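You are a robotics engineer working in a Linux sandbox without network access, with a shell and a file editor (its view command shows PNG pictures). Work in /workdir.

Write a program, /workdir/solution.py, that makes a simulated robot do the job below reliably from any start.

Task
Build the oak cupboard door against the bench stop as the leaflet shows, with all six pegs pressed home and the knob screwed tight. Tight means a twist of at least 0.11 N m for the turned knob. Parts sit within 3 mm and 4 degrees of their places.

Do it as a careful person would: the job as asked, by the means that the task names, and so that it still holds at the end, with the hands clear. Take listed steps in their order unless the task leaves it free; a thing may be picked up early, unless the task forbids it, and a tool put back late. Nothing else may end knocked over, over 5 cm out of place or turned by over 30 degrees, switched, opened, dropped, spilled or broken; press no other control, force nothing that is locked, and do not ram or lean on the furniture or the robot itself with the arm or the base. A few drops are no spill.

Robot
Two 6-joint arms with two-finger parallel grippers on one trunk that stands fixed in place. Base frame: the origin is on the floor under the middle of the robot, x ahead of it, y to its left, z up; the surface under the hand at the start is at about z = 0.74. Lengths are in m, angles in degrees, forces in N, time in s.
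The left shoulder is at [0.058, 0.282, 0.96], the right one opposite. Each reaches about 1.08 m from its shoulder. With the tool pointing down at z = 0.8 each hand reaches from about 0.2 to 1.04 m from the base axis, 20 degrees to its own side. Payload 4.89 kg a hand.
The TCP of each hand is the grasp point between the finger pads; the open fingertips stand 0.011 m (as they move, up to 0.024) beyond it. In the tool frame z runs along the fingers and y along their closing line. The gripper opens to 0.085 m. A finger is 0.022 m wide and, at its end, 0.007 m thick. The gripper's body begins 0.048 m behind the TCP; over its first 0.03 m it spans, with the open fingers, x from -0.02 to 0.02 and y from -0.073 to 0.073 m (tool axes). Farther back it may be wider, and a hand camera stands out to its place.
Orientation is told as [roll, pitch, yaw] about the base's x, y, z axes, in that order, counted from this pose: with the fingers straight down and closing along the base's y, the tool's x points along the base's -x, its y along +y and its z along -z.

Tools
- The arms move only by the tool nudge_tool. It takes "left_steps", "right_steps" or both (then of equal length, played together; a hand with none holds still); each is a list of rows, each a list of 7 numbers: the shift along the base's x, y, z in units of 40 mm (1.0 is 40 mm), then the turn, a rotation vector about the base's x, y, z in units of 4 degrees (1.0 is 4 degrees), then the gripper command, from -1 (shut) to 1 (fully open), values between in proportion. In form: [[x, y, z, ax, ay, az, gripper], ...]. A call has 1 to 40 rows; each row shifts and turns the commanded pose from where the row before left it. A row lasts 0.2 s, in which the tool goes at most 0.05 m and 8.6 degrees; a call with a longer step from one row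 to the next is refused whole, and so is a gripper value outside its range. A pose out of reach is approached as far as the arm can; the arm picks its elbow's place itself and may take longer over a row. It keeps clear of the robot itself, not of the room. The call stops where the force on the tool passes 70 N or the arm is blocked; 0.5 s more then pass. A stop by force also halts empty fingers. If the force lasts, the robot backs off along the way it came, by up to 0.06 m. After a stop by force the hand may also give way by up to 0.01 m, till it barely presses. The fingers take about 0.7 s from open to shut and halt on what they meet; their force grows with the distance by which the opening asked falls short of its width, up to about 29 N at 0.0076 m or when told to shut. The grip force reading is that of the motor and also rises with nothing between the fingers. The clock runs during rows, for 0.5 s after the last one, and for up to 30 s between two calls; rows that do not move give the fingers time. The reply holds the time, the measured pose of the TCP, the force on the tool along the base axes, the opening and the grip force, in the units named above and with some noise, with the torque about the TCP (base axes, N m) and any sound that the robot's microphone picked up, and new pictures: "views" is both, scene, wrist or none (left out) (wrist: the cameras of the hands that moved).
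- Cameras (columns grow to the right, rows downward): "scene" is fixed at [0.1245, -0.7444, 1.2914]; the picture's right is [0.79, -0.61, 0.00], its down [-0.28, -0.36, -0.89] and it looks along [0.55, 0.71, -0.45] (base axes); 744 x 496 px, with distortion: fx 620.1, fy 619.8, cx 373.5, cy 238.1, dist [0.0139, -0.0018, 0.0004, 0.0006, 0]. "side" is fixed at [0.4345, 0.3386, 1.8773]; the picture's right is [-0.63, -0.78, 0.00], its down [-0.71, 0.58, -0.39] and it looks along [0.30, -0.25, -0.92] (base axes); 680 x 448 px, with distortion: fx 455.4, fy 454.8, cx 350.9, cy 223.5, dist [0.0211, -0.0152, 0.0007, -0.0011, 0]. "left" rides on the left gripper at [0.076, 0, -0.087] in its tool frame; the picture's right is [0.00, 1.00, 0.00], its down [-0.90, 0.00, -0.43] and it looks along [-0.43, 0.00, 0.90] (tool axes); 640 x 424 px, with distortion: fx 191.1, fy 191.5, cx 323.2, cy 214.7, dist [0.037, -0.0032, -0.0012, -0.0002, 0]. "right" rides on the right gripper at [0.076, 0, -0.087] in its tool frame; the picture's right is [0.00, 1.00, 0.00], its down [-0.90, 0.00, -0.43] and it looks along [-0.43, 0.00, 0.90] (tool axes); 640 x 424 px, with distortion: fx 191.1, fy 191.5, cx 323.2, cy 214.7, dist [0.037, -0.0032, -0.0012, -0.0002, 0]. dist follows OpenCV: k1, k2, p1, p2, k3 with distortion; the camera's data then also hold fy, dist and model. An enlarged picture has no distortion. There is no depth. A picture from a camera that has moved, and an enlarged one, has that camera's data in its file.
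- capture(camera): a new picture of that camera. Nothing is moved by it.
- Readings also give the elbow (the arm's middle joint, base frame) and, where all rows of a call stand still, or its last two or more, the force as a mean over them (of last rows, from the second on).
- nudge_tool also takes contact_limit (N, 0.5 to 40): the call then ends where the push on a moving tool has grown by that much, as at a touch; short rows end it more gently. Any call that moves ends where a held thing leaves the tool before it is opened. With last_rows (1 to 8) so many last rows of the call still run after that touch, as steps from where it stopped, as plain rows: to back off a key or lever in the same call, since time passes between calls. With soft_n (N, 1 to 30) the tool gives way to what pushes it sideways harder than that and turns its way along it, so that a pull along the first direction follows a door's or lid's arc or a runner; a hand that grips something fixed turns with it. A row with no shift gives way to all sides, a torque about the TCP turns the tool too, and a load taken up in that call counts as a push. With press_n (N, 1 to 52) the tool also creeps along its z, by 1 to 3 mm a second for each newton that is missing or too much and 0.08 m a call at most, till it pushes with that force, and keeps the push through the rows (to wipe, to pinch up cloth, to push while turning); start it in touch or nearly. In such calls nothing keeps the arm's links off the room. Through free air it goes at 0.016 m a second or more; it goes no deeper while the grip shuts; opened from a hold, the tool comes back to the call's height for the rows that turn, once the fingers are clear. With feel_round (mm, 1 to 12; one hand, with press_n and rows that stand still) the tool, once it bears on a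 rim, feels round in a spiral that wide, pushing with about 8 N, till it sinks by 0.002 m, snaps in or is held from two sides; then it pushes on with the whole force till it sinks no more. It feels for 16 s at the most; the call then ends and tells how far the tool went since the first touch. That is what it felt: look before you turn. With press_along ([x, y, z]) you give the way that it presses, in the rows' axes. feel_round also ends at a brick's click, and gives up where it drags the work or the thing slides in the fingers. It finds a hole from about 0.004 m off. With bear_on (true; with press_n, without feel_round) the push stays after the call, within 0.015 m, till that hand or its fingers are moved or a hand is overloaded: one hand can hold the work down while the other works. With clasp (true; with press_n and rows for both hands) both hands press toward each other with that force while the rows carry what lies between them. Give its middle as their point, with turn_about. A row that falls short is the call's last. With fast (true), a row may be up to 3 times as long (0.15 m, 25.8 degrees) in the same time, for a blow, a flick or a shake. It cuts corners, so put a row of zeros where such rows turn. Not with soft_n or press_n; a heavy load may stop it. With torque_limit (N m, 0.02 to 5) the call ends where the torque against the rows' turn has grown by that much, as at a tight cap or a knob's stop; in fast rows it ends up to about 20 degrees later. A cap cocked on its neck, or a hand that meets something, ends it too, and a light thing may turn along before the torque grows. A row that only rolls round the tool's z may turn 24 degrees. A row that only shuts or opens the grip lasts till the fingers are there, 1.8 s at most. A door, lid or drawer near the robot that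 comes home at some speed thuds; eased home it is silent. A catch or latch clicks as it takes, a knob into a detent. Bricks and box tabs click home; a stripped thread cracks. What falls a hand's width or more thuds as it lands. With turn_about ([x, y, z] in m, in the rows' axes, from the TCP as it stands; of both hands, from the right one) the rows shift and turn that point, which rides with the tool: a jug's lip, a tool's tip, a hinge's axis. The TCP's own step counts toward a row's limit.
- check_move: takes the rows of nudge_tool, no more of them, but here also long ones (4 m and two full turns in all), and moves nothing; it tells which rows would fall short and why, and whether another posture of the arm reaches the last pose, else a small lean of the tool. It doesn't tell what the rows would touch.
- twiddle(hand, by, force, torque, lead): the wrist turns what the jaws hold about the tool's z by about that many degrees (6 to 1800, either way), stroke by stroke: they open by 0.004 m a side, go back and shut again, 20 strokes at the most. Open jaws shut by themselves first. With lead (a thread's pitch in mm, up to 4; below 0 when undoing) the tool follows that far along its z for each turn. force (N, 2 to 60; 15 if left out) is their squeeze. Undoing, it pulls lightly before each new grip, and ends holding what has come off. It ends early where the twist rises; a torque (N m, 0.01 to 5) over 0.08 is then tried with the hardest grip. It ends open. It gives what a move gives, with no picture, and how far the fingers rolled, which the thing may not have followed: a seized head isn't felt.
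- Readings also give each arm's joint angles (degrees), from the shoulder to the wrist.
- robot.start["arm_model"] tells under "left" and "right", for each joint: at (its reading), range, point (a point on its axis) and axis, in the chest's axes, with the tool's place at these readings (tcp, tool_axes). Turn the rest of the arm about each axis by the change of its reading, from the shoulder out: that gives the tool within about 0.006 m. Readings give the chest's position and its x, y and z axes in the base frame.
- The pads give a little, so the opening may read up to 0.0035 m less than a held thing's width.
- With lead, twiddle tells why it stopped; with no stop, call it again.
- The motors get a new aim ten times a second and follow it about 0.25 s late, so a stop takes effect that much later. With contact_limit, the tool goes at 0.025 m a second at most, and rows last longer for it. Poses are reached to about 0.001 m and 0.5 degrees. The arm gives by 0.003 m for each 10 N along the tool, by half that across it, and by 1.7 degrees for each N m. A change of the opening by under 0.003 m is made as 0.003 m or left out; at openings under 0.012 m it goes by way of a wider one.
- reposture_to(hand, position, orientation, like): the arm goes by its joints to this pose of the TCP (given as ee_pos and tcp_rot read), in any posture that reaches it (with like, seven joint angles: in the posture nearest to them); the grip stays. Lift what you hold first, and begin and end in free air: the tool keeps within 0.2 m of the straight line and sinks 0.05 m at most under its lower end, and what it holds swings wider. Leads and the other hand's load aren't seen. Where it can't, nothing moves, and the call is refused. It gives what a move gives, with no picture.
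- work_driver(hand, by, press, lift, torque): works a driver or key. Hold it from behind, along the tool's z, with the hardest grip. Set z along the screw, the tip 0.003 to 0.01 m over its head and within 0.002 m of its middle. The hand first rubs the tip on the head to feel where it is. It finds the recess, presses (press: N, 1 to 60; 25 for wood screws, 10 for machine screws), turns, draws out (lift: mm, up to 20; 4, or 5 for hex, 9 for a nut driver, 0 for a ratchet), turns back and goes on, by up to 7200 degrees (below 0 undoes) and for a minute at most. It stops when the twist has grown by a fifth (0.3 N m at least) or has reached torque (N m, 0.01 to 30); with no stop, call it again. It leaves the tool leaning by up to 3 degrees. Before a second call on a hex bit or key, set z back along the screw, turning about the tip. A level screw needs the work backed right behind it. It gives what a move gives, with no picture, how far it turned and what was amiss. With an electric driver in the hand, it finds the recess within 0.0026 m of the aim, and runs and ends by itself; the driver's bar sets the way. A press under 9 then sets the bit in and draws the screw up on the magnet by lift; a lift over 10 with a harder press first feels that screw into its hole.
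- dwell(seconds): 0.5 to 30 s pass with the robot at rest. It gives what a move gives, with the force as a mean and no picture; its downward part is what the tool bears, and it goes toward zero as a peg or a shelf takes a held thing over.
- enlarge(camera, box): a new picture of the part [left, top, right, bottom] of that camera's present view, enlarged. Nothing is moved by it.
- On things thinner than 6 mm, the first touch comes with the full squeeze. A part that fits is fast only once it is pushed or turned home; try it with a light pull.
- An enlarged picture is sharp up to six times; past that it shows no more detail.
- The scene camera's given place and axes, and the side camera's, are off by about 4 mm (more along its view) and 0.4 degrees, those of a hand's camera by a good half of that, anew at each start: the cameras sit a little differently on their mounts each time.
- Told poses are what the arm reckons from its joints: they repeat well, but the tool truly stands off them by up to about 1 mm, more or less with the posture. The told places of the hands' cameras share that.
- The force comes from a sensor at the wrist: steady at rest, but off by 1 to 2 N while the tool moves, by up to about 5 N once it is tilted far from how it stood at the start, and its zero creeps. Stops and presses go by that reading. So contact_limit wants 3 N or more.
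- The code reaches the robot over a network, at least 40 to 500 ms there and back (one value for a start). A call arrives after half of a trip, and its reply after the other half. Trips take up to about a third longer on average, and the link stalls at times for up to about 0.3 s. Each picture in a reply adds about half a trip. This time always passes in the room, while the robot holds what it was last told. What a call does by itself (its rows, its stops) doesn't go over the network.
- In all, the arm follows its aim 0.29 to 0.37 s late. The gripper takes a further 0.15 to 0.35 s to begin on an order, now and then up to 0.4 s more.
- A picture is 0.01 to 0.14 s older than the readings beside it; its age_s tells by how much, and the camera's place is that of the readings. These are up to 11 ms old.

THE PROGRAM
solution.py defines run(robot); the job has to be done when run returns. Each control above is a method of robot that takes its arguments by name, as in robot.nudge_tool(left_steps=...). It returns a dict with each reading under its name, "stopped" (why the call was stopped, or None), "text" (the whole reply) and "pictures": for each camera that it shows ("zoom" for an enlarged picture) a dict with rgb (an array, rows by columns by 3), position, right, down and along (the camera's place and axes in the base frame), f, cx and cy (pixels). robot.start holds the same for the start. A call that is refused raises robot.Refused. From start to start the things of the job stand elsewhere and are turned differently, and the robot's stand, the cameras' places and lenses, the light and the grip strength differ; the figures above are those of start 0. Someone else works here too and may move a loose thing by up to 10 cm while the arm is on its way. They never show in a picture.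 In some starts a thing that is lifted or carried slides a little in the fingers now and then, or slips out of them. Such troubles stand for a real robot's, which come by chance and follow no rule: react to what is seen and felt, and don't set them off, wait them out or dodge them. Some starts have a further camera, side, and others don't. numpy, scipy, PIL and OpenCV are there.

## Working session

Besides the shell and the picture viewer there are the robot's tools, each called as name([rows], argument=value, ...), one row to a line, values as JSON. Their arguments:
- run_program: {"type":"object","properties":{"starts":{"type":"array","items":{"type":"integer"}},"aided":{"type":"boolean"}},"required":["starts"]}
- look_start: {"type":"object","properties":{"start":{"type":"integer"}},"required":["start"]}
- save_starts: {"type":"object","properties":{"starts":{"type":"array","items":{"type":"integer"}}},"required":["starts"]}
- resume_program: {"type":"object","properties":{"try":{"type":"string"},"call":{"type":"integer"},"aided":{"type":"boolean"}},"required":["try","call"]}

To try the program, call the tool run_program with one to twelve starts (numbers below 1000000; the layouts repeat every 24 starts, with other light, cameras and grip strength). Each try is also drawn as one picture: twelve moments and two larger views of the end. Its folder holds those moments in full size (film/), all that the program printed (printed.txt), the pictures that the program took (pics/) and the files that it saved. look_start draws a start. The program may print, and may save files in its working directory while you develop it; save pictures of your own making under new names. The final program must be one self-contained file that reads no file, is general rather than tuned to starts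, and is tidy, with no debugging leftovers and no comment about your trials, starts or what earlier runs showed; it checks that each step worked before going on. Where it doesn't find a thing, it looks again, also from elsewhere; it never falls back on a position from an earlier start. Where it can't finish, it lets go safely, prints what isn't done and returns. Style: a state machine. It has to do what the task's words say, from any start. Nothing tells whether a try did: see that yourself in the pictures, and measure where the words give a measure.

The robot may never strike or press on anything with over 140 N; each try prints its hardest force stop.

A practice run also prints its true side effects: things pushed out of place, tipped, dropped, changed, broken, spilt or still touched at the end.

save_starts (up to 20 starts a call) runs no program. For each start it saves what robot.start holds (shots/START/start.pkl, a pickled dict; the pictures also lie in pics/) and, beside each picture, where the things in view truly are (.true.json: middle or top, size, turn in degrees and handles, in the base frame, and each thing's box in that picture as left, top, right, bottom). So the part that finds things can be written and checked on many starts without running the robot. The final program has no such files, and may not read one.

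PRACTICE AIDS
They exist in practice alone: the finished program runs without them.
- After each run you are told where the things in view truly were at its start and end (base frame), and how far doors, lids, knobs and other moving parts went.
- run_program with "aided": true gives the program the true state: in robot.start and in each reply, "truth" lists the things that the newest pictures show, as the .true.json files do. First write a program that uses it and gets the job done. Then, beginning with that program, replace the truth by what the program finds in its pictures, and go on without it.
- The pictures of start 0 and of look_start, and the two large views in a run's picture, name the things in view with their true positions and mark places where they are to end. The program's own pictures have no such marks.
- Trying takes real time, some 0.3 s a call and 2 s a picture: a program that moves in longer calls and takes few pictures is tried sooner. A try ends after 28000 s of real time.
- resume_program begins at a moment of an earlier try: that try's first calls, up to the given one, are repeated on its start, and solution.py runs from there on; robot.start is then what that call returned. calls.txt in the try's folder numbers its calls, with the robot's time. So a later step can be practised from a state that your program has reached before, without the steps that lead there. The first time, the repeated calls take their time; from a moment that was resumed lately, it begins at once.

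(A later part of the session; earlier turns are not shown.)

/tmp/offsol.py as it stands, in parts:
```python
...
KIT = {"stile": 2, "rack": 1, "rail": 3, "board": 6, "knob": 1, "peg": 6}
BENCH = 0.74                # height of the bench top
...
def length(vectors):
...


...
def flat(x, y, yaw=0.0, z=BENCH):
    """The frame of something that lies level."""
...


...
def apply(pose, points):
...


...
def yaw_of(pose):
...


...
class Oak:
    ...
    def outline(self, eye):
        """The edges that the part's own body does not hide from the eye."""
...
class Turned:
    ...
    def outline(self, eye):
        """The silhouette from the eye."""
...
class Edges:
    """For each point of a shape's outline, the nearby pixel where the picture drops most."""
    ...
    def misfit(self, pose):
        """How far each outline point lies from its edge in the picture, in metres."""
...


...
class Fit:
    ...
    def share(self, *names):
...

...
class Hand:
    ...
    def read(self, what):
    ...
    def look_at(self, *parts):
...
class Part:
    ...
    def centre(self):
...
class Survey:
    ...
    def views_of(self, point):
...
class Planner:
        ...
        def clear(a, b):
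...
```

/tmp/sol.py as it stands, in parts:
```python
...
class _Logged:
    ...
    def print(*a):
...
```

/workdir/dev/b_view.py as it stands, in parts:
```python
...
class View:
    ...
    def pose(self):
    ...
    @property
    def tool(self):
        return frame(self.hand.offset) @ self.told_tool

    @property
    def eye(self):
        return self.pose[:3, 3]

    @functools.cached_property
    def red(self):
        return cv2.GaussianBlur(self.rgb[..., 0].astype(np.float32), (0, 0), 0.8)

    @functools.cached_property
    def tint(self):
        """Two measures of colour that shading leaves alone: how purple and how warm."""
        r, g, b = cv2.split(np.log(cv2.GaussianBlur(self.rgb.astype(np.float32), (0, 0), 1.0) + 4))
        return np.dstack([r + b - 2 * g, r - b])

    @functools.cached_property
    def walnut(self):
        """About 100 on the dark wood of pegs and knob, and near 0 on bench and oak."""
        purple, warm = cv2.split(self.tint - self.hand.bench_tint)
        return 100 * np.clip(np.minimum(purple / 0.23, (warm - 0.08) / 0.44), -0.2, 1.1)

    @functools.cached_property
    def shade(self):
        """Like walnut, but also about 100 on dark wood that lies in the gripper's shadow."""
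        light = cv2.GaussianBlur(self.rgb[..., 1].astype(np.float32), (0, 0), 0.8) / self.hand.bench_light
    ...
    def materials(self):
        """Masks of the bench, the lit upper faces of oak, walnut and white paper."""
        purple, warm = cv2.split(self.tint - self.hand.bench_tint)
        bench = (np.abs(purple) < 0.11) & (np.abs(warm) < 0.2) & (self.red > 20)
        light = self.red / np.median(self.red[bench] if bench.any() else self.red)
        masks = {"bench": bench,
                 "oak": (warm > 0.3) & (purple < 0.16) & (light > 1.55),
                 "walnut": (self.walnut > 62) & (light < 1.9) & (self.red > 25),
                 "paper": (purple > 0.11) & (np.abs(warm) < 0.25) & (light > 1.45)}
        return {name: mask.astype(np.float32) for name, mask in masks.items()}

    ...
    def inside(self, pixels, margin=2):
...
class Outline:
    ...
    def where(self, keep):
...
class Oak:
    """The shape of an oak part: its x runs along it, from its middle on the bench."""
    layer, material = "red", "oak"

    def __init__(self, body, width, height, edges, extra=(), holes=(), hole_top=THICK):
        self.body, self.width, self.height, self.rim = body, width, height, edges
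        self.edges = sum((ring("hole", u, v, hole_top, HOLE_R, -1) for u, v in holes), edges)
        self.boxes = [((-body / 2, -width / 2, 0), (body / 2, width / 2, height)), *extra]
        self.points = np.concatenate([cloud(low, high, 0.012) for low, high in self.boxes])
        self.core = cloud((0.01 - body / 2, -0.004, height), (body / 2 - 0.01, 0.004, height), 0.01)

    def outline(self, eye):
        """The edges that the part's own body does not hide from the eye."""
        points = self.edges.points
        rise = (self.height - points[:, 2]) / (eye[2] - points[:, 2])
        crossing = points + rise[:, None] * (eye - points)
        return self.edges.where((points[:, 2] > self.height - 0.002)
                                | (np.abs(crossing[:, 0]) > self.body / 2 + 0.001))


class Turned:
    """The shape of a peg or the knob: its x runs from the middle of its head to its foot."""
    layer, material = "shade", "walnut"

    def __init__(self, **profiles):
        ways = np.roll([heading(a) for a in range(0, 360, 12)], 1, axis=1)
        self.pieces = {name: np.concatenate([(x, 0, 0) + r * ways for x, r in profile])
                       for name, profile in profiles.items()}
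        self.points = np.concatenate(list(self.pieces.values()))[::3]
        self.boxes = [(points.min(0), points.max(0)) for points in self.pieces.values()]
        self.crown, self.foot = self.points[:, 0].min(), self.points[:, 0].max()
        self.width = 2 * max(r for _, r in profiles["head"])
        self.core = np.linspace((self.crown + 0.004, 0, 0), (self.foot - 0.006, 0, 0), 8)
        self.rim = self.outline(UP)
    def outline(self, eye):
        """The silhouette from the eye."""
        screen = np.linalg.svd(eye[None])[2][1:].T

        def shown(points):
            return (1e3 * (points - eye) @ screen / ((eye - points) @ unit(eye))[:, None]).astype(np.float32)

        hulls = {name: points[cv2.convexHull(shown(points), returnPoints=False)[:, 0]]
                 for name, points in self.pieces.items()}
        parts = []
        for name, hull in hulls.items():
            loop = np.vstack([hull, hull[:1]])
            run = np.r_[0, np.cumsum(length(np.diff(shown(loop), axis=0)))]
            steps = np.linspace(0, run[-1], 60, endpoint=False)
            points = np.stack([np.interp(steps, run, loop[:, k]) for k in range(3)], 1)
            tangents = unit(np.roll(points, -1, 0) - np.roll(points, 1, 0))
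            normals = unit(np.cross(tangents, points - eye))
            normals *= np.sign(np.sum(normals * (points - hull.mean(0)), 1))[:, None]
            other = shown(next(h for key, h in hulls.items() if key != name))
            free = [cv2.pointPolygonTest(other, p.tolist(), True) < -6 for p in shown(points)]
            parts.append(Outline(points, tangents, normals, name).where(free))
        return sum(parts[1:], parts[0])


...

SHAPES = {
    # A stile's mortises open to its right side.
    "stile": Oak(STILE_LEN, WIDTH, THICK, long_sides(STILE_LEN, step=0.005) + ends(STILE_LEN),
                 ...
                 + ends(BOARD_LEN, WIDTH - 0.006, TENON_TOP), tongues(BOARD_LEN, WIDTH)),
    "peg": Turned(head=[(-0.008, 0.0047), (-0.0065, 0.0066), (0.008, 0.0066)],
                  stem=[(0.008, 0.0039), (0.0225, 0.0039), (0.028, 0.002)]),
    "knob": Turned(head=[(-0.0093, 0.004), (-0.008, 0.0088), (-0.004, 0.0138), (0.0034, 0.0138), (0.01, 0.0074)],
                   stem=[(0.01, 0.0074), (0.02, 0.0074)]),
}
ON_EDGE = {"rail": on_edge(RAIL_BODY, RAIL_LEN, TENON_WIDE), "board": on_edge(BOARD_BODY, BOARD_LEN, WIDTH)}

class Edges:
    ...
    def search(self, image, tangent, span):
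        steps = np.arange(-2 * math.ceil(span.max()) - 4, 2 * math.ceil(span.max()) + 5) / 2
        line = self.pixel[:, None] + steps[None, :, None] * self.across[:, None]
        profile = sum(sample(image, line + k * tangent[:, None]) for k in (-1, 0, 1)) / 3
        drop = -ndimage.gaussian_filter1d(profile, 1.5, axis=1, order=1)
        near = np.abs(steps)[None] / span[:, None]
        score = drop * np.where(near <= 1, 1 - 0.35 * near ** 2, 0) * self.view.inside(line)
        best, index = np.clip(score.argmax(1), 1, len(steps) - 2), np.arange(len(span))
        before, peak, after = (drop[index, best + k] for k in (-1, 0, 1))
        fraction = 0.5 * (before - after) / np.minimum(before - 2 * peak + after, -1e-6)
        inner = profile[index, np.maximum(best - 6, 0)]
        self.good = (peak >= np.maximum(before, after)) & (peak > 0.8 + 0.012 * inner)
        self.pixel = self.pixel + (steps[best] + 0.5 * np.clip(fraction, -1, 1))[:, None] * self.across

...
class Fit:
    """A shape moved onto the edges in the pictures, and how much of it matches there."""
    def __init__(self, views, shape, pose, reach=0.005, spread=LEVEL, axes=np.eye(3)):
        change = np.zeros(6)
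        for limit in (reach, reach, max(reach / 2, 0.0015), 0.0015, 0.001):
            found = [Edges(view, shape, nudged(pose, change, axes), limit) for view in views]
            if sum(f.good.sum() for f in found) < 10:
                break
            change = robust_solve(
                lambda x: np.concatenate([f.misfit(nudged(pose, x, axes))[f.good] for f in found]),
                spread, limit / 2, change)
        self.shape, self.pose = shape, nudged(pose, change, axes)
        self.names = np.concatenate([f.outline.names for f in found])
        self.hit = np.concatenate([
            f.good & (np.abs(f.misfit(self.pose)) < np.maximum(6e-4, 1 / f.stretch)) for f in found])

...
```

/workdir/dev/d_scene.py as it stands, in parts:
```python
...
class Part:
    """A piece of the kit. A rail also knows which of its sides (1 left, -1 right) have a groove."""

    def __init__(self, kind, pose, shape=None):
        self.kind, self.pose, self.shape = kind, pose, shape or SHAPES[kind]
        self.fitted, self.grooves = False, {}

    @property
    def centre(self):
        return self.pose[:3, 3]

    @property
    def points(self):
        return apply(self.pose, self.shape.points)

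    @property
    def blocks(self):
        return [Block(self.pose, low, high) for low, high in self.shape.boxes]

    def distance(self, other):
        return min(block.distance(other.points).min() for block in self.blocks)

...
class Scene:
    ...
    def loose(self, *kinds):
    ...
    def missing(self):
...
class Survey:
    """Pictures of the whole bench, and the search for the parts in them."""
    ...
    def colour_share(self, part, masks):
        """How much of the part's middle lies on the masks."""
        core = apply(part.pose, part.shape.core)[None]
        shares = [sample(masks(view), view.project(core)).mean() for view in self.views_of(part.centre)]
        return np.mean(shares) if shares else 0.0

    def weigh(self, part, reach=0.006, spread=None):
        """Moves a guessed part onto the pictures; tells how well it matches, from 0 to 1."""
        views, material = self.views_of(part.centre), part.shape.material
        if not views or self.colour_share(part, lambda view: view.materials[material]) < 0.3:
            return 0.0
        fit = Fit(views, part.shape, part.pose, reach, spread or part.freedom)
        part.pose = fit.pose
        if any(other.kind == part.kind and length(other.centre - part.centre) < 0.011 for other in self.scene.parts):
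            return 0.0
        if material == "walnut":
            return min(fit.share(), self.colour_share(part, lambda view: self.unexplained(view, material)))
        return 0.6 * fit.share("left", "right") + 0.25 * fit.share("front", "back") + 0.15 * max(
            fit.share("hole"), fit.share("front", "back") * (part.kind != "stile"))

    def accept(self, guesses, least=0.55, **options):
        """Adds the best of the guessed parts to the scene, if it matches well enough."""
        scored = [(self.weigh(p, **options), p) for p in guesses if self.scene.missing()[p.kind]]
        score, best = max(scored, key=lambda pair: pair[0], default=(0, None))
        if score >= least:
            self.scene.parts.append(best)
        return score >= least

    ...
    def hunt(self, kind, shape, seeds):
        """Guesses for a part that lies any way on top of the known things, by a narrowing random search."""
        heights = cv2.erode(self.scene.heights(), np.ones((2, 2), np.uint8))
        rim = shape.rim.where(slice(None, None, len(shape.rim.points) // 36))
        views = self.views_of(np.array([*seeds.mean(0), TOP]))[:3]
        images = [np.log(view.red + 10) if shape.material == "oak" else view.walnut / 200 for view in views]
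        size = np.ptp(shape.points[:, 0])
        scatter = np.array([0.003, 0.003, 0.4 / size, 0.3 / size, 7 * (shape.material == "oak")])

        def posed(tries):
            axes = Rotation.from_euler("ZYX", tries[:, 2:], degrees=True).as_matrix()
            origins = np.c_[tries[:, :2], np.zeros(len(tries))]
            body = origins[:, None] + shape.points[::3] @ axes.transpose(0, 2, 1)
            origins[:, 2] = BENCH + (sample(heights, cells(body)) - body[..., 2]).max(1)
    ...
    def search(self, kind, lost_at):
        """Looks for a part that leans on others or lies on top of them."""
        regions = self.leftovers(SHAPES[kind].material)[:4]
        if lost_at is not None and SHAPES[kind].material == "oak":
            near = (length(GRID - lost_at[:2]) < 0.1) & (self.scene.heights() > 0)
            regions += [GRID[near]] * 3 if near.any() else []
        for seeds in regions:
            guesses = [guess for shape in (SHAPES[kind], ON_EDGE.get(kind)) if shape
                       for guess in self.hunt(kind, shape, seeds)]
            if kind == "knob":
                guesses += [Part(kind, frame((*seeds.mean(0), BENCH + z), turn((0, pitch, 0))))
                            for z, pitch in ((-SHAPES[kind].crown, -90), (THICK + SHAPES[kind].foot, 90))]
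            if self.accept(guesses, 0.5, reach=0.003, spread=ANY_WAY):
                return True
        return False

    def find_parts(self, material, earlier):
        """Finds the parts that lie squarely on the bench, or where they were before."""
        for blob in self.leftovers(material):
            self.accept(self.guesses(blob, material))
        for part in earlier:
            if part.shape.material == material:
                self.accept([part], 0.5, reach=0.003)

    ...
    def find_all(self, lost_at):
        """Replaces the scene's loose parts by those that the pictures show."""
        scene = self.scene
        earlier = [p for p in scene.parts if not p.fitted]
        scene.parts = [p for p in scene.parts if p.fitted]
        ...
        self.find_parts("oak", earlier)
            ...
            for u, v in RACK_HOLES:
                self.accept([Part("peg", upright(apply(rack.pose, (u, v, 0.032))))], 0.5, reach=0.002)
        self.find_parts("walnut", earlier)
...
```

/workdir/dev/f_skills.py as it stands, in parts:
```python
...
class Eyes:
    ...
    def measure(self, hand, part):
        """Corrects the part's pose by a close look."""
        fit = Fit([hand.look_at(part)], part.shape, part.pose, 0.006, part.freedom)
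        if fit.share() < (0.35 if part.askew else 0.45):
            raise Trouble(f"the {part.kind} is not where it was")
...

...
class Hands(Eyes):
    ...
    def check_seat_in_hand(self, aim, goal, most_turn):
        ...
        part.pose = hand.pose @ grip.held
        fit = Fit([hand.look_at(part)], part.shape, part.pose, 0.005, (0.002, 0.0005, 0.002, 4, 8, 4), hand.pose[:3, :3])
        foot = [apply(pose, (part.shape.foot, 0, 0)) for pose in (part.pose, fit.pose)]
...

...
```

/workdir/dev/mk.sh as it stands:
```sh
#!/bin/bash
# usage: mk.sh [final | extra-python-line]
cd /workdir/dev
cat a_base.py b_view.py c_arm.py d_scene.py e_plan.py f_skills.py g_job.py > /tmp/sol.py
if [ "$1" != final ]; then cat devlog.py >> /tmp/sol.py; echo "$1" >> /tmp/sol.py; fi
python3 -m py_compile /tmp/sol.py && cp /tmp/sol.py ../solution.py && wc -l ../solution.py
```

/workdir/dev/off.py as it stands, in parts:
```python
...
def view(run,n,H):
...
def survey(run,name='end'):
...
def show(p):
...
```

View /tmp/a.png

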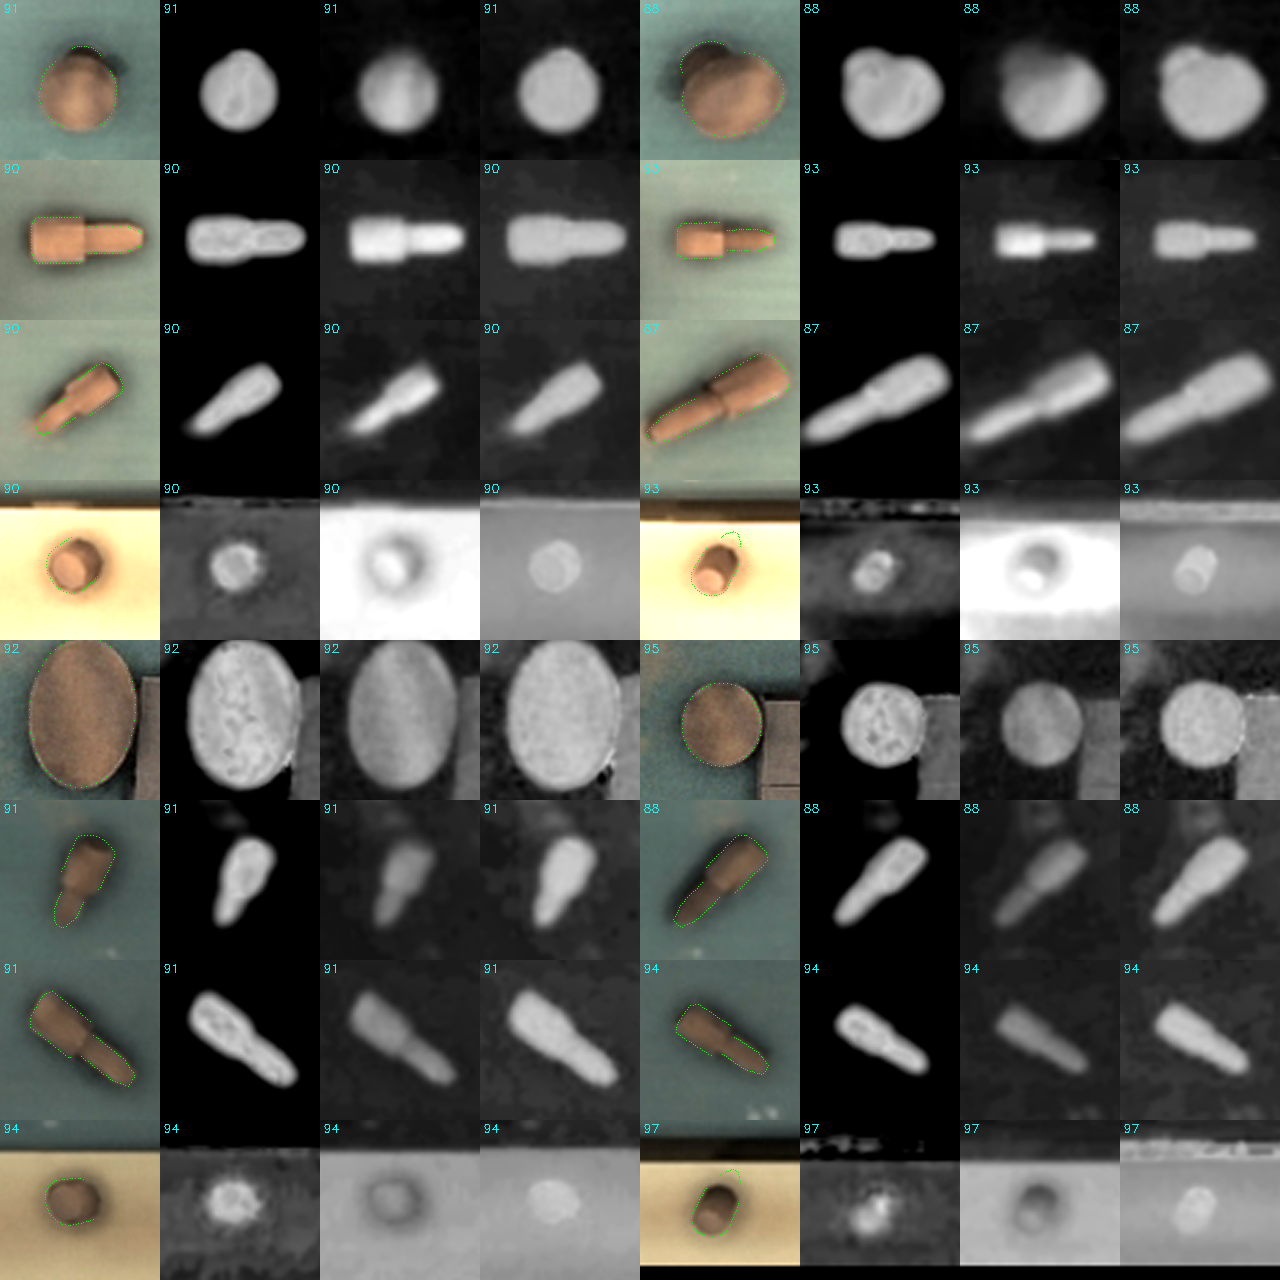

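```bash
cd /workdir/dev; python3 - <<'E'
p='b_view.py'; s=open(p).read()
old=s[s.index('    @functools.cached_property\n    def walnut'):s.index('    @functools.cached_property\n    def materials')]
new='''    @functools.cached_property
    def redness(self):
        """About 150 on the walnut of pegs and knob, 100 on oak and 0 on the bench."""
        return 200 * (self.tint - self.hand.bench_tint).sum(-1)

    @functools.cached_property
    def shade(self):
        """Like redness, but also high on walnut that lies in the gripper's shadow."""
        light = cv2.GaussianBlur(self.rgb[..., 1].astype(np.float32), (0, 0), 0.8) / self.hand.bench_light
        return np.maximum(self.redness, 150 * np.clip((0.62 - light) / 0.3, -0.2, 1.1))

'''
s=s.replace(old,new)
s=s.replace('''"walnut": (self.walnut > 62) & (light < 1.9) & (self.red > 25),''','''"walnut": (purple > 0.1) & (self.redness > 118) & (light < 1.9) & (self.red > 25),''')
s=s.replace('''    layer, material = "shade", "walnut"

    def __init__(self, **profiles):
''','''    material = "walnut"

    def __init__(self, layer="redness", **profiles):
        self.layer = layer
''')
s=s.replace('''            other = shown(next(h for key, h in hulls.items() if key != name))
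            free = [cv2.pointPolygonTest(other, p.tolist(), True) < -6 for p in shown(points)]
''','''            others = [shown(h) for key, h in hulls.items() if key != name]
            free = [all(cv2.pointPolygonTest(h, p.tolist(), True) < -6 for h in others) for p in shown(points)]
''')
s=s.replace('''    "peg": Turned(head=[(-0.008, 0.0047), (-0.0065, 0.0066), (0.008, 0.0066)],
                  stem=[(0.008, 0.0039), (0.0225, 0.0039), (0.028, 0.002)]),
    "knob": Turned(head=[(-0.0093, 0.004), (-0.008, 0.0088), (-0.004, 0.0138), (0.0034, 0.0138), (0.01, 0.0074)],
                   stem=[(0.01, 0.0074), (0.02, 0.0074)]),
}
''','''    "peg": Turned(**PEG_PROFILE),
    "knob": Turned(**KNOB_PROFILE),
}
PEG_HEAD = Turned(head=PEG_PROFILE["head"])
IN_HAND = {"peg": Turned("shade", **PEG_PROFILE), "knob": Turned("shade", **KNOB_PROFILE)}
''')
s=s.replace('''SHAPES = {
''','''PEG_PROFILE = {"head": [(-0.008, 0.0047), (-0.0065, 0.0066), (0.008, 0.0066)],
               "stem": [(0.008, 0.0039), (0.0225, 0.0039), (0.028, 0.002)]}
KNOB_PROFILE = {"head": [(-0.0093, 0.004), (-0.008, 0.0088), (-0.004, 0.0138), (0.0034, 0.0138), (0.01, 0.0074)],
                "stem": [(0.01, 0.0074), (0.02, 0.0074)]}
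SHAPES = {
''')
open(p,'w').write(s)
p='d_scene.py'; s=open(p).read()
s=s.replace('''    @property
    def freedom(self):''','''    @property
    def shown(self):
        """Its shape as a camera sees it: a standing peg has its stem in a hole."""
        return PEG_HEAD if self.kind == "peg" and self.pose[2, 0] < -0.9 else self.shape

    @property
    def freedom(self):''')
s=s.replace("core = apply(part.pose, part.shape.core)[None]","core = apply(part.pose, part.shown.core)[None]")
s=s.replace("fit = Fit(views, part.shape, part.pose, reach, spread or part.freedom)","fit = Fit(views, part.shown, part.pose, reach, spread or part.freedom)")
s=s.replace("else view.walnut / 200 for","else view.redness / 300 for")
open(p,'w').write(s)
p='f_skills.py'; s=open(p).read()
s=s.replace("fit = Fit([hand.look_at(part)], part.shape, part.pose, 0.006, part.freedom)","fit = Fit([hand.look_at(part)], part.shown, part.pose, 0.006, part.freedom)")
s=s.replace("fit = Fit([hand.look_at(part)], part.shape, part.pose, 0.005, (0.002, 0.0005, 0.002, 4, 8, 4), hand.pose[:3, :3])","fit = Fit([hand.look_at(part)], IN_HAND[part.kind], part.pose, 0.005,\n                  (0.002, 0.0005, 0.002, 4, 8, 4), hand.pose[:3, :3])")
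open(p,'w').write(s)
E
cat > t2.py <<'E'
# offline detection on all survey dumps of the given runs; prints min scores per kind, and the best rejected guesses
from off import *
import re
wg=Survey.weigh; ac=Survey.accept; rej=[]
def w(s,p,*a,**k):
    p.score=wg(s,p,*a,**k); return p.score
def a(s,g,*x,**k):
    g=list(g); r=ac(s,g,*x,**k)
    g=[p for p in g if hasattr(p,'score')]
    if not r and g:
        b=max(g,key=lambda p:p.score)
        if b.score>0.25: rej.append(f'{b.kind}{show(b.pose)}{b.score:.2f}')
    if r and k.get('spread'): rej.append('HUNTED '+s.scene.parts[-1].kind+show(s.scene.parts[-1].pose))
    return r
Survey.weigh=w; Survey.accept=a
for run in sys.argv[1:]:
  for rd in sorted(glob.glob(f'/workdir/runs/{run}*')):
    for f in sorted(glob.glob(rd+'/s0*.pkl')):
        S,H,d=survey(os.path.basename(rd),os.path.basename(f)[:-4]); rej.clear()
        if not os.environ.get('KEEP'): S.scene.parts=[p for p in S.scene.parts if p.fitted]
        t=time.time(); S.find_all(d['lost_at'])
        print(os.path.basename(rd),os.path.basename(f),f'{time.time()-t:.0f}s',' '.join(k+':'+','.join(f'{p.score*100:.0f}' for p in S.scene.loose(k)) for k in KIT),'MISSING %s'%dict(S.scene.missing()) if S.scene.missing() else '',*rej)
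E
python3 t2.py 024
```

```text
024_start1 s0002.pkl 8s stile:85 rack:89 rail:75,86,87 board:67,67,70,76,70,57 knob:79 peg:61,66,67,59,55,59  board(804.4 -276.0 0.0 y104.1 p-0 r0)0.52 peg(958.1 394.1 6.6 y-56.1 p-0 r0)0.51 peg(827.5 384.2 6.6 y89.4 p-0 r0)0.52 peg(847.9 171.5 6.6 y168.6 p-0 r0)0.53 HUNTED board(804.4 -276.2 -0.1 y103.8 p1 r0) HUNTED peg(957.7 393.9 7.7 y-55.2 p1 r1) HUNTED peg(827.2 383.1 8.2 y89.1 p1 r-4) HUNTED peg(847.9 171.9 7.1 y168.1 p-0 r2)
024_start1 s0062.pkl 3s stile:80 rack:76 rail:86,83,76 board:94,74,65,62,75,70 knob:65 peg:52,81,62,74,60,62  peg(958.2 393.6 6.6 y-54.7 p-0 r0)0.54 HUNTED peg(957.5 393.7 7.6 y-54.1 p2 r0)
024_start1 s0081.pkl 3s stile:82 rack:86 rail:91,75,73 board:56,69,72,66,83,72 knob:63 peg:68,71,60,62,63,58  peg(848.1 171.6 6.6 y170.8 p-0 r0)0.55 peg(1051.1 652.4 6.6 y-171.6 p-0 r0)0.49 HUNTED peg(847.9 171.6 7.1 y170.6 p-0 r2)
024_start2 s0002.pkl 14s stile:86 rack:72 rail:88,87,90 board:77,66,87,66,76,83 knob: peg:61,69,59,56,51 MISSING {'knob': 1, 'peg': 1} peg(678.2 289.3 32.0 y19.9 p90 r0)0.49 knob(726.4 -183.9 20.0 y-3.4 p90 r0)0.39 peg(647.9 162.4 6.6 y-171.7 p-0 r0)0.47 peg(785.7 154.7 6.6 y114.4 p-0 r0)0.44 knob(723.6 -187.1 15.5 y23.0 p-23 r1)0.48 knob(638.2 152.4 12.6 y38.0 p23 r-2)0.27 HUNTED peg(647.8 161.8 7.6 y-168.5 p2 r-0) peg(722.0 -161.8 22.5 y-105.7 p9 r-1)0.27 peg(785.6 155.0 7.1 y113.2 p-1 r-2)0.50 peg(678.0 289.6 32.6 y85.6 p-51 r-1)0.27 peg(718.6 -185.6 27.3 y90.0 p74 r-2)0.28 HUNTED peg(785.6 155.0 7.2 y113.0 p-1 r-2)
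024_start2 s0063.pkl 3s stile:89 rack:79 rail:91,85,76 board:82,67,64,79,90,83 knob:59 peg:62,57,61,56,64,56  peg(648.2 162.3 6.6 y-171.8 p-0 r0)0.55 HUNTED peg(648.0 161.5 7.8 y-169.5 p0 r-1)
024_start2 s0082.pkl 9s stile:87 rack:86 rail:89,87,79 board:75,89,79,70,66,67 knob: peg:60,74,57,57,52,59 MISSING {'knob': 1} knob(726.5 -185.4 20.0 y3.5 p90 r0)0.46 peg(647.9 161.4 6.6 y-173.6 p-0 r0)0.50 peg(618.1 242.4 6.6 y-3.3 p-0 r0)0.52 knob(726.7 -182.9 14.4 y-11.2 p-87 r1)0.39 knob(628.6 247.3 14.2 y-157.8 p33 r-1)0.29 HUNTED peg(647.9 161.4 7.4 y-171.9 p-4 r-2) peg(735.6 -199.3 9.5 y86.4 p-34 r4)0.29 HUNTED peg(617.8 242.7 7.7 y-4.1 p-3 r2)
```

```bash
cd /workdir/dev; cat > t1.py <<'E'
from off import *
T=[]
for run in('024_start1','024_start2'):
    S,H,d=survey(run,'end')
    for p in S.scene.loose('peg','knob'):
        if p.kind=='peg': p.pose=flat(*p.centre[:2],yaw_of(p.pose),BENCH+0.0066)
        V=S.views_of(p.centre); f=Fit(V,p.shape,p.pose,0.004); o=[]
        for v in V:
            e=Edges(v,p.shape,f.pose,0.003); m=-e.misfit(f.pose)*1000; n=e.outline.names
            g=Fit([v],p.shape,f.pose,0.004)
            o.append(f"[{v.hand.name[0]} {1000/np.median(e.stretch):.2f}mm/px good{e.good.mean():.2f} h{np.median(m[e.good&(n=='head')]):.1f} s{np.median(m[e.good&(n=='stem')]):.1f} sd{m[e.good].std():.1f} own{g.share():.2f} d{length(g.pose[:3,3]-f.pose[:3,3])*1000:.1f}]")
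        print(p.kind,f'{f.share():.2f}',*o[:3])
E
python3 t1.py 2>/dev/null
```

```text
knob 0.62 [r 1.23mm/px good0.72 h0.1 s-0.5 sd0.5 own0.72 d0.3] [r 1.17mm/px good0.86 h0.3 s-0.7 sd0.5 own0.91 d0.9] [l 1.11mm/px good0.49 h0.6 s-1.5 sd1.0 own0.67 d2.4]
peg 0.60 [l 0.82mm/px good0.71 h0.4 s0.9 sd0.6 own0.40 d0.7] [l 1.08mm/px good0.78 h0.1 s0.1 sd0.6 own0.77 d1.4] [l 1.07mm/px good0.91 h-0.1 s0.4 sd0.5 own0.88 d0.7]
peg 0.61 [l 1.16mm/px good0.56 h-0.4 s-0.1 sd0.6 own0.52 d0.6] [l 1.14mm/px good0.78 h0.4 s0.0 sd0.6 own0.61 d0.5]
peg 0.62 [l 1.20mm/px good0.82 h-0.0 s0.1 sd0.4 own0.82 d0.2] [l 1.21mm/px good0.51 h0.2 s0.5 sd0.5 own0.57 d0.9]
peg 0.56 [l 0.93mm/px good0.70 h0.4 s1.0 sd0.5 own0.52 d0.3] [l 1.07mm/px good0.81 h0.0 s0.5 sd0.5 own0.62 d0.2] [l 0.83mm/px good0.85 h0.3 s0.6 sd0.4 own0.56 d0.1]
knob 0.50 [r 0.63mm/px good0.80 h0.3 snan sd0.7 own0.48 d0.2] [r 0.91mm/px good0.70 h0.3 snan sd0.8 own0.48 d1.2] [l 0.82mm/px good0.67 h-0.0 s-0.5 sd0.4 own0.68 d0.2]
peg 0.76 [l 1.07mm/px good0.81 h0.1 s0.0 sd0.5 own0.78 d0.3] [l 1.13mm/px good0.84 h0.1 s0.2 sd0.6 own0.68 d0.5]
peg 0.59 [l 0.90mm/px good0.76 h0.4 s0.9 sd0.5 own0.60 d1.3] [l 1.08mm/px good0.69 h0.1 s0.5 sd0.6 own0.70 d1.1] [l 0.72mm/px good0.90 h0.1 s0.3 sd0.5 own0.59 d0.2]
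peg 0.52 [l 0.76mm/px good0.79 h0.2 s0.5 sd0.4 own0.64 d1.0] [l 0.76mm/px good0.80 h0.4 s0.9 sd0.5 own0.49 d1.1] [l 0.97mm/px good0.76 h0.3 s0.4 sd0.4 own0.59 d0.3]
peg 0.51 [l 0.80mm/px good0.68 h0.5 s0.3 sd0.6 own0.47 d1.6] [l 1.02mm/px good0.72 h0.5 s0.6 sd0.7 own0.51 d0.9] [l 0.74mm/px good0.79 h0.4 s0.3 sd0.6 own0.56 d0.6]
peg 0.55 [l 0.75mm/px good0.82 h0.2 s0.7 sd0.5 own0.52 d0.4] [l 1.01mm/px good0.77 h0.1 s0.2 sd0.5 own0.73 d0.1] [l 0.61mm/px good0.89 h0.0 s0.7 sd0.6 own0.60 d0.3]
```

```bash
cd /workdir/dev; python3 - <<'E'
p='b_view.py'; s=open(p).read()
s=s.replace('''        score = drop * np.where(near <= 1, 1 - 0.35 * near ** 2, 0) * self.view.inside(line)
''','''        crest = (near <= 1) & (drop >= ndimage.maximum_filter1d(drop, 3, axis=1)) & self.view.inside(line)
        score = drop * (1 - 0.35 * near ** 2) * crest
''')
s=s.replace("self.good = (peak >= np.maximum(before, after)) & (peak > 0.8 + 0.012 * inner)","self.good = crest[index, best] & (peak > 0.8 + 0.012 * inner)")
s=s.replace('"stem": [(0.008, 0.0039), (0.0225, 0.0039), (0.028, 0.002)]','"stem": [(0.008, 0.0042), (0.023, 0.0042), (0.028, 0.0024)]')
s=s.replace('''    layer, material = "red", "oak"
''','''    layer, material, blur = "red", "oak", 0.0006
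''')
s=s.replace('''    material = "walnut"

    def __init__(self, layer''','''    material, blur = "walnut", 0.0009

    def __init__(self, layer''')
s=s.replace("np.maximum(6e-4, 1 / f.stretch)","np.maximum(shape.blur, 1.2 / f.stretch)")
s=s.replace("for limit in (reach, reach, max(reach / 2, 0.0015), 0.0015, 0.001):","for limit in (reach, reach, max(reach / 2, 0.0015), 0.0015, 0.0015):")
open(p,'w').write(s)
E
python3 t2.py 024
```

```text
024_start1 s0002.pkl 2s stile:97 rack:99 rail:90,98,96 board:83,79,92,95,73,86 knob:99 peg:98,100,75,87,99,96 
024_start1 s0062.pkl 2s stile:91 rack:95 rail:97,95,89 board:100,87,90,76,89,92 knob:100 peg:94,98,93,97,97,86 
024_start1 s0081.pkl 2s stile:97 rack:98 rail:100,91,89 board:71,84,83,86,87,90 knob:85 peg:98,100,93,83,95,84 
024_start2 s0002.pkl 2s stile:100 rack:94 rail:100,100,100 board:90,74,93,83,86,100 knob:68 peg:98,90,93,97,81,84 
024_start2 s0063.pkl 2s stile:98 rack:98 rail:99,100,96 board:96,94,77,93,100,100 knob:87 peg:98,93,92,81,87,87 
024_start2 s0082.pkl 2s stile:99 rack:99 rail:100,100,100 board:94,100,90,82,80,85 knob:71 peg:95,85,94,97,93,92 
```

```bash
cd /workdir/dev; sed -i 's/def accept(self, guesses, least=0.55/def accept(self, guesses, least=0.6/; s/self.accept(\[part\], 0.5, reach=0.003)/self.accept([part], reach=0.003)/; s/0.032))))\], 0.5, reach=0.002)/0.032))))], reach=0.002)/; s/self.accept(guesses, 0.5, reach=0.003, spread=ANY_WAY)/self.accept(guesses, 0.58, reach=0.003, spread=ANY_WAY)/' d_scene.py; sed -i 's/(0.35 if part.askew else 0.45)/(0.45 if part.askew else 0.55)/' f_skills.py; python3 t2.py 024_start2; ./mk.sh ""
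```

```text
024_start2 s0002.pkl 2s stile:100 rack:94 rail:100,100,100 board:90,74,93,83,86,100 knob:68 peg:98,90,93,97,81,84 
024_start2 s0063.pkl 2s stile:98 rack:98 rail:99,100,96 board:96,94,77,93,100,100 knob:87 peg:98,93,92,81,87,87 
024_start2 s0082.pkl 2s stile:99 rack:99 rail:100,100,100 board:94,100,90,82,80,85 knob:71 peg:95,85,94,97,93,92 
2026 ../solution.py
```

run_program(starts=[1,2])

```text
start 1: the program ran to its end; ended at 888 s after 527 calls; force stops 0; side effects: none; picture: runs/025_start1/film.png
truly, at the start (base frame, m): closing stile middle [0.695, -0.008, 0.755], turned -163.0 degrees; end rail middle [0.753, 0.114, 0.75], turned -88.0 degrees; middle rail middle [0.673, 0.242, 0.75], turned -92.0 degrees; end rail middle [0.648, 0.363, 0.75], turned 69.0 degrees; tongued board middle [0.629, -0.145, 0.75], turned 105.0 degrees; tongued board middle [0.616, -0.392, 0.75], turned 31.0 degrees; tongued board middle [0.722, -0.241, 0.75], turned -94.0 degrees; tongued board middle [0.723, -0.407, 0.75], turned 95.0 degrees; tongued board middle [0.805, -0.278, 0.75], turned 104.0 degrees; tongued board middle [0.885, -0.427, 0.75], turned 130.0 degrees; joint peg middle [0.828, 0.394, 0.747], turned 91.0 degrees; joint peg middle [0.829, 0.29, 0.762], turned -90.0 degrees; joint peg middle [0.838, 0.174, 0.747], turned 171.0 degrees; joint peg middle [0.964, 0.387, 0.747], turned -51.0 degrees; joint peg middle [0.993, 0.309, 0.747], turned -55.0 degrees; joint peg middle [0.871, 0.245, 0.762], turned -90.0 degrees
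truly, at the end (base frame, m): closing stile middle [0.68, 0.001, 0.755], turned 90.0 degrees; end rail middle [0.8, 0.125, 0.75], turned -90.0 degrees; middle rail middle [0.8, 0.0, 0.75], turned -91.0 degrees; end rail middle [0.8, -0.125, 0.75], turned 90.0 degrees; tongued board middle [0.841, -0.063, 0.75], turned 90.0 degrees; tongued board middle [0.761, -0.062, 0.75], turned -90.0 degrees; tongued board middle [0.841, 0.062, 0.75], turned -90.0 degrees; tongued board middle [0.801, 0.063, 0.75], turned 90.0 degrees; tongued board middle [0.801, -0.062, 0.75], turned 90.0 degrees; tongued board middle [0.761, 0.063, 0.75], turned 90.0 degrees; joint peg middle [0.828, 0.394, 0.747], turned 91.0 degrees; joint peg middle [0.876, 0.124, 0.76], turned -100.0 degrees; joint peg middle [0.75, 0.229, 0.747], turned -90.0 degrees; joint peg middle [0.964, 0.387, 0.747], turned -51.0 degrees; joint peg middle [0.876, -0.126, 0.76], turned 99.0 degrees; joint peg middle [0.876, -0.001, 0.76], turned -53.0 degrees
the rails in the hinge stile: the rail is not where it was
the rails in the hinge stile: stopped in row 5 (left hand): the held thing left the tool; the commanded pose is now the measured one
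the closing stile on the rails: no hand can slide the stile
the closing stile on the rails: no hand can slide the stile
the closing stile on the rails: no hand can slide the stile
the closing stile on the rails: no hand can slide the stile
the closing stile on the rails: no hand can slide the stile
the closing stile on the rails: no hand can slide the stile
the closing stile on the rails: no hand can slide the stile
the closing stile on the rails: no hand can slide the stile
the closing stile on the rails: no hand can slide the stile
Not done: the closing stile on the rails; the pegs in the closing stile; the knob screwed tight; the door against the stop

start 2: the program ran to its end; ended at 1254 s after 626 calls; force stops 0; side effects: none; picture: runs/025_start2/film.png
truly, at the start (base frame, m): closing stile middle [0.454, 0.017, 0.755], turned -95.0 degrees; end rail middle [0.543, 0.304, 0.75], turned -96.0 degrees; middle rail middle [0.595, 0.093, 0.75], turned -79.0 degrees; end rail middle [0.487, 0.462, 0.75], turned 28.0 degrees; tongued board middle [0.442, -0.246, 0.75], turned -87.0 degrees; tongued board middle [0.478, -0.384, 0.75], turned -111.0 degrees; tongued board middle [0.607, -0.111, 0.75], turned -89.0 degrees; tongued board middle [0.582, -0.397, 0.75], turned -131.0 degrees; tongued board middle [0.66, -0.254, 0.75], turned -5.0 degrees; tongued board middle [0.751, -0.417, 0.75], turned -66.0 degrees; joint peg middle [0.629, 0.242, 0.747], turned -4.0 degrees; joint peg middle [0.679, 0.29, 0.762], turned -90.0 degrees; joint peg middle [0.783, 0.164, 0.747], turned 115.0 degrees; joint peg middle [0.839, 0.323, 0.747], turned 53.0 degrees; joint peg middle [0.956, 0.234, 0.747], turned -33.0 degrees; joint peg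 middle [0.639, 0.16, 0.747], turned -170.0 degrees
truly, at the end (base frame, m): closing stile middle [0.531, 0.003, 0.755], turned 90.0 degrees; end rail middle [0.649, 0.127, 0.75], turned -91.0 degrees; middle rail middle [0.65, 0.002, 0.75], turned -91.0 degrees; end rail middle [0.65, -0.124, 0.75], turned 89.0 degrees; tongued board middle [0.651, -0.061, 0.75], turned -90.0 degrees; tongued board middle [0.651, 0.064, 0.75], turned -90.0 degrees; tongued board middle [0.691, -0.062, 0.75], turned -90.0 degrees; tongued board middle [0.611, -0.06, 0.75], turned -90.0 degrees; tongued board middle [0.691, 0.063, 0.75], turned -90.0 degrees; tongued board middle [0.611, 0.065, 0.75], turned -90.0 degrees; joint peg middle [0.726, 0.125, 0.76], turned 29.0 degrees; joint peg middle [0.726, 0.0, 0.76], turned -85.0 degrees; joint peg middle [0.783, 0.164, 0.747], turned 115.0 degrees; joint peg middle [0.839, 0.323, 0.747], turned 53.0 degrees; joint peg middle [0.956, 0.234, 0.747], turned -33.0 degrees; joint peg middle [0.726, -0.125, 0.76], turned 113.0 degrees
the rails in the hinge stile: the rail is not home
the rails in the hinge stile: the fingers missed the knob
the pegs in the hinge stile: the hole was not found
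the pegs in the hinge stile: the peg has slid in the fingers
the boards in their grooves: stopped in row 7 (right hand): the held thing left the tool; the commanded pose is now the measured one
the closing stile on the rails: no hand can slide the stile
the closing stile on the rails: no hand can slide the stile
the closing stile on the rails: no hand can slide the stile
the closing stile on the rails: no hand can slide the stile
the closing stile on the rails: no hand can slide the stile
the closing stile on the rails: no hand can slide the stile
the closing stile on the rails: no hand can slide the stile
the closing stile on the rails: no hand can slide the stile
the closing stile on the rails: no hand can slide the stile
Not done: the closing stile on the rails; the pegs in the closing stile; the knob screwed tight; the door against the stop
```

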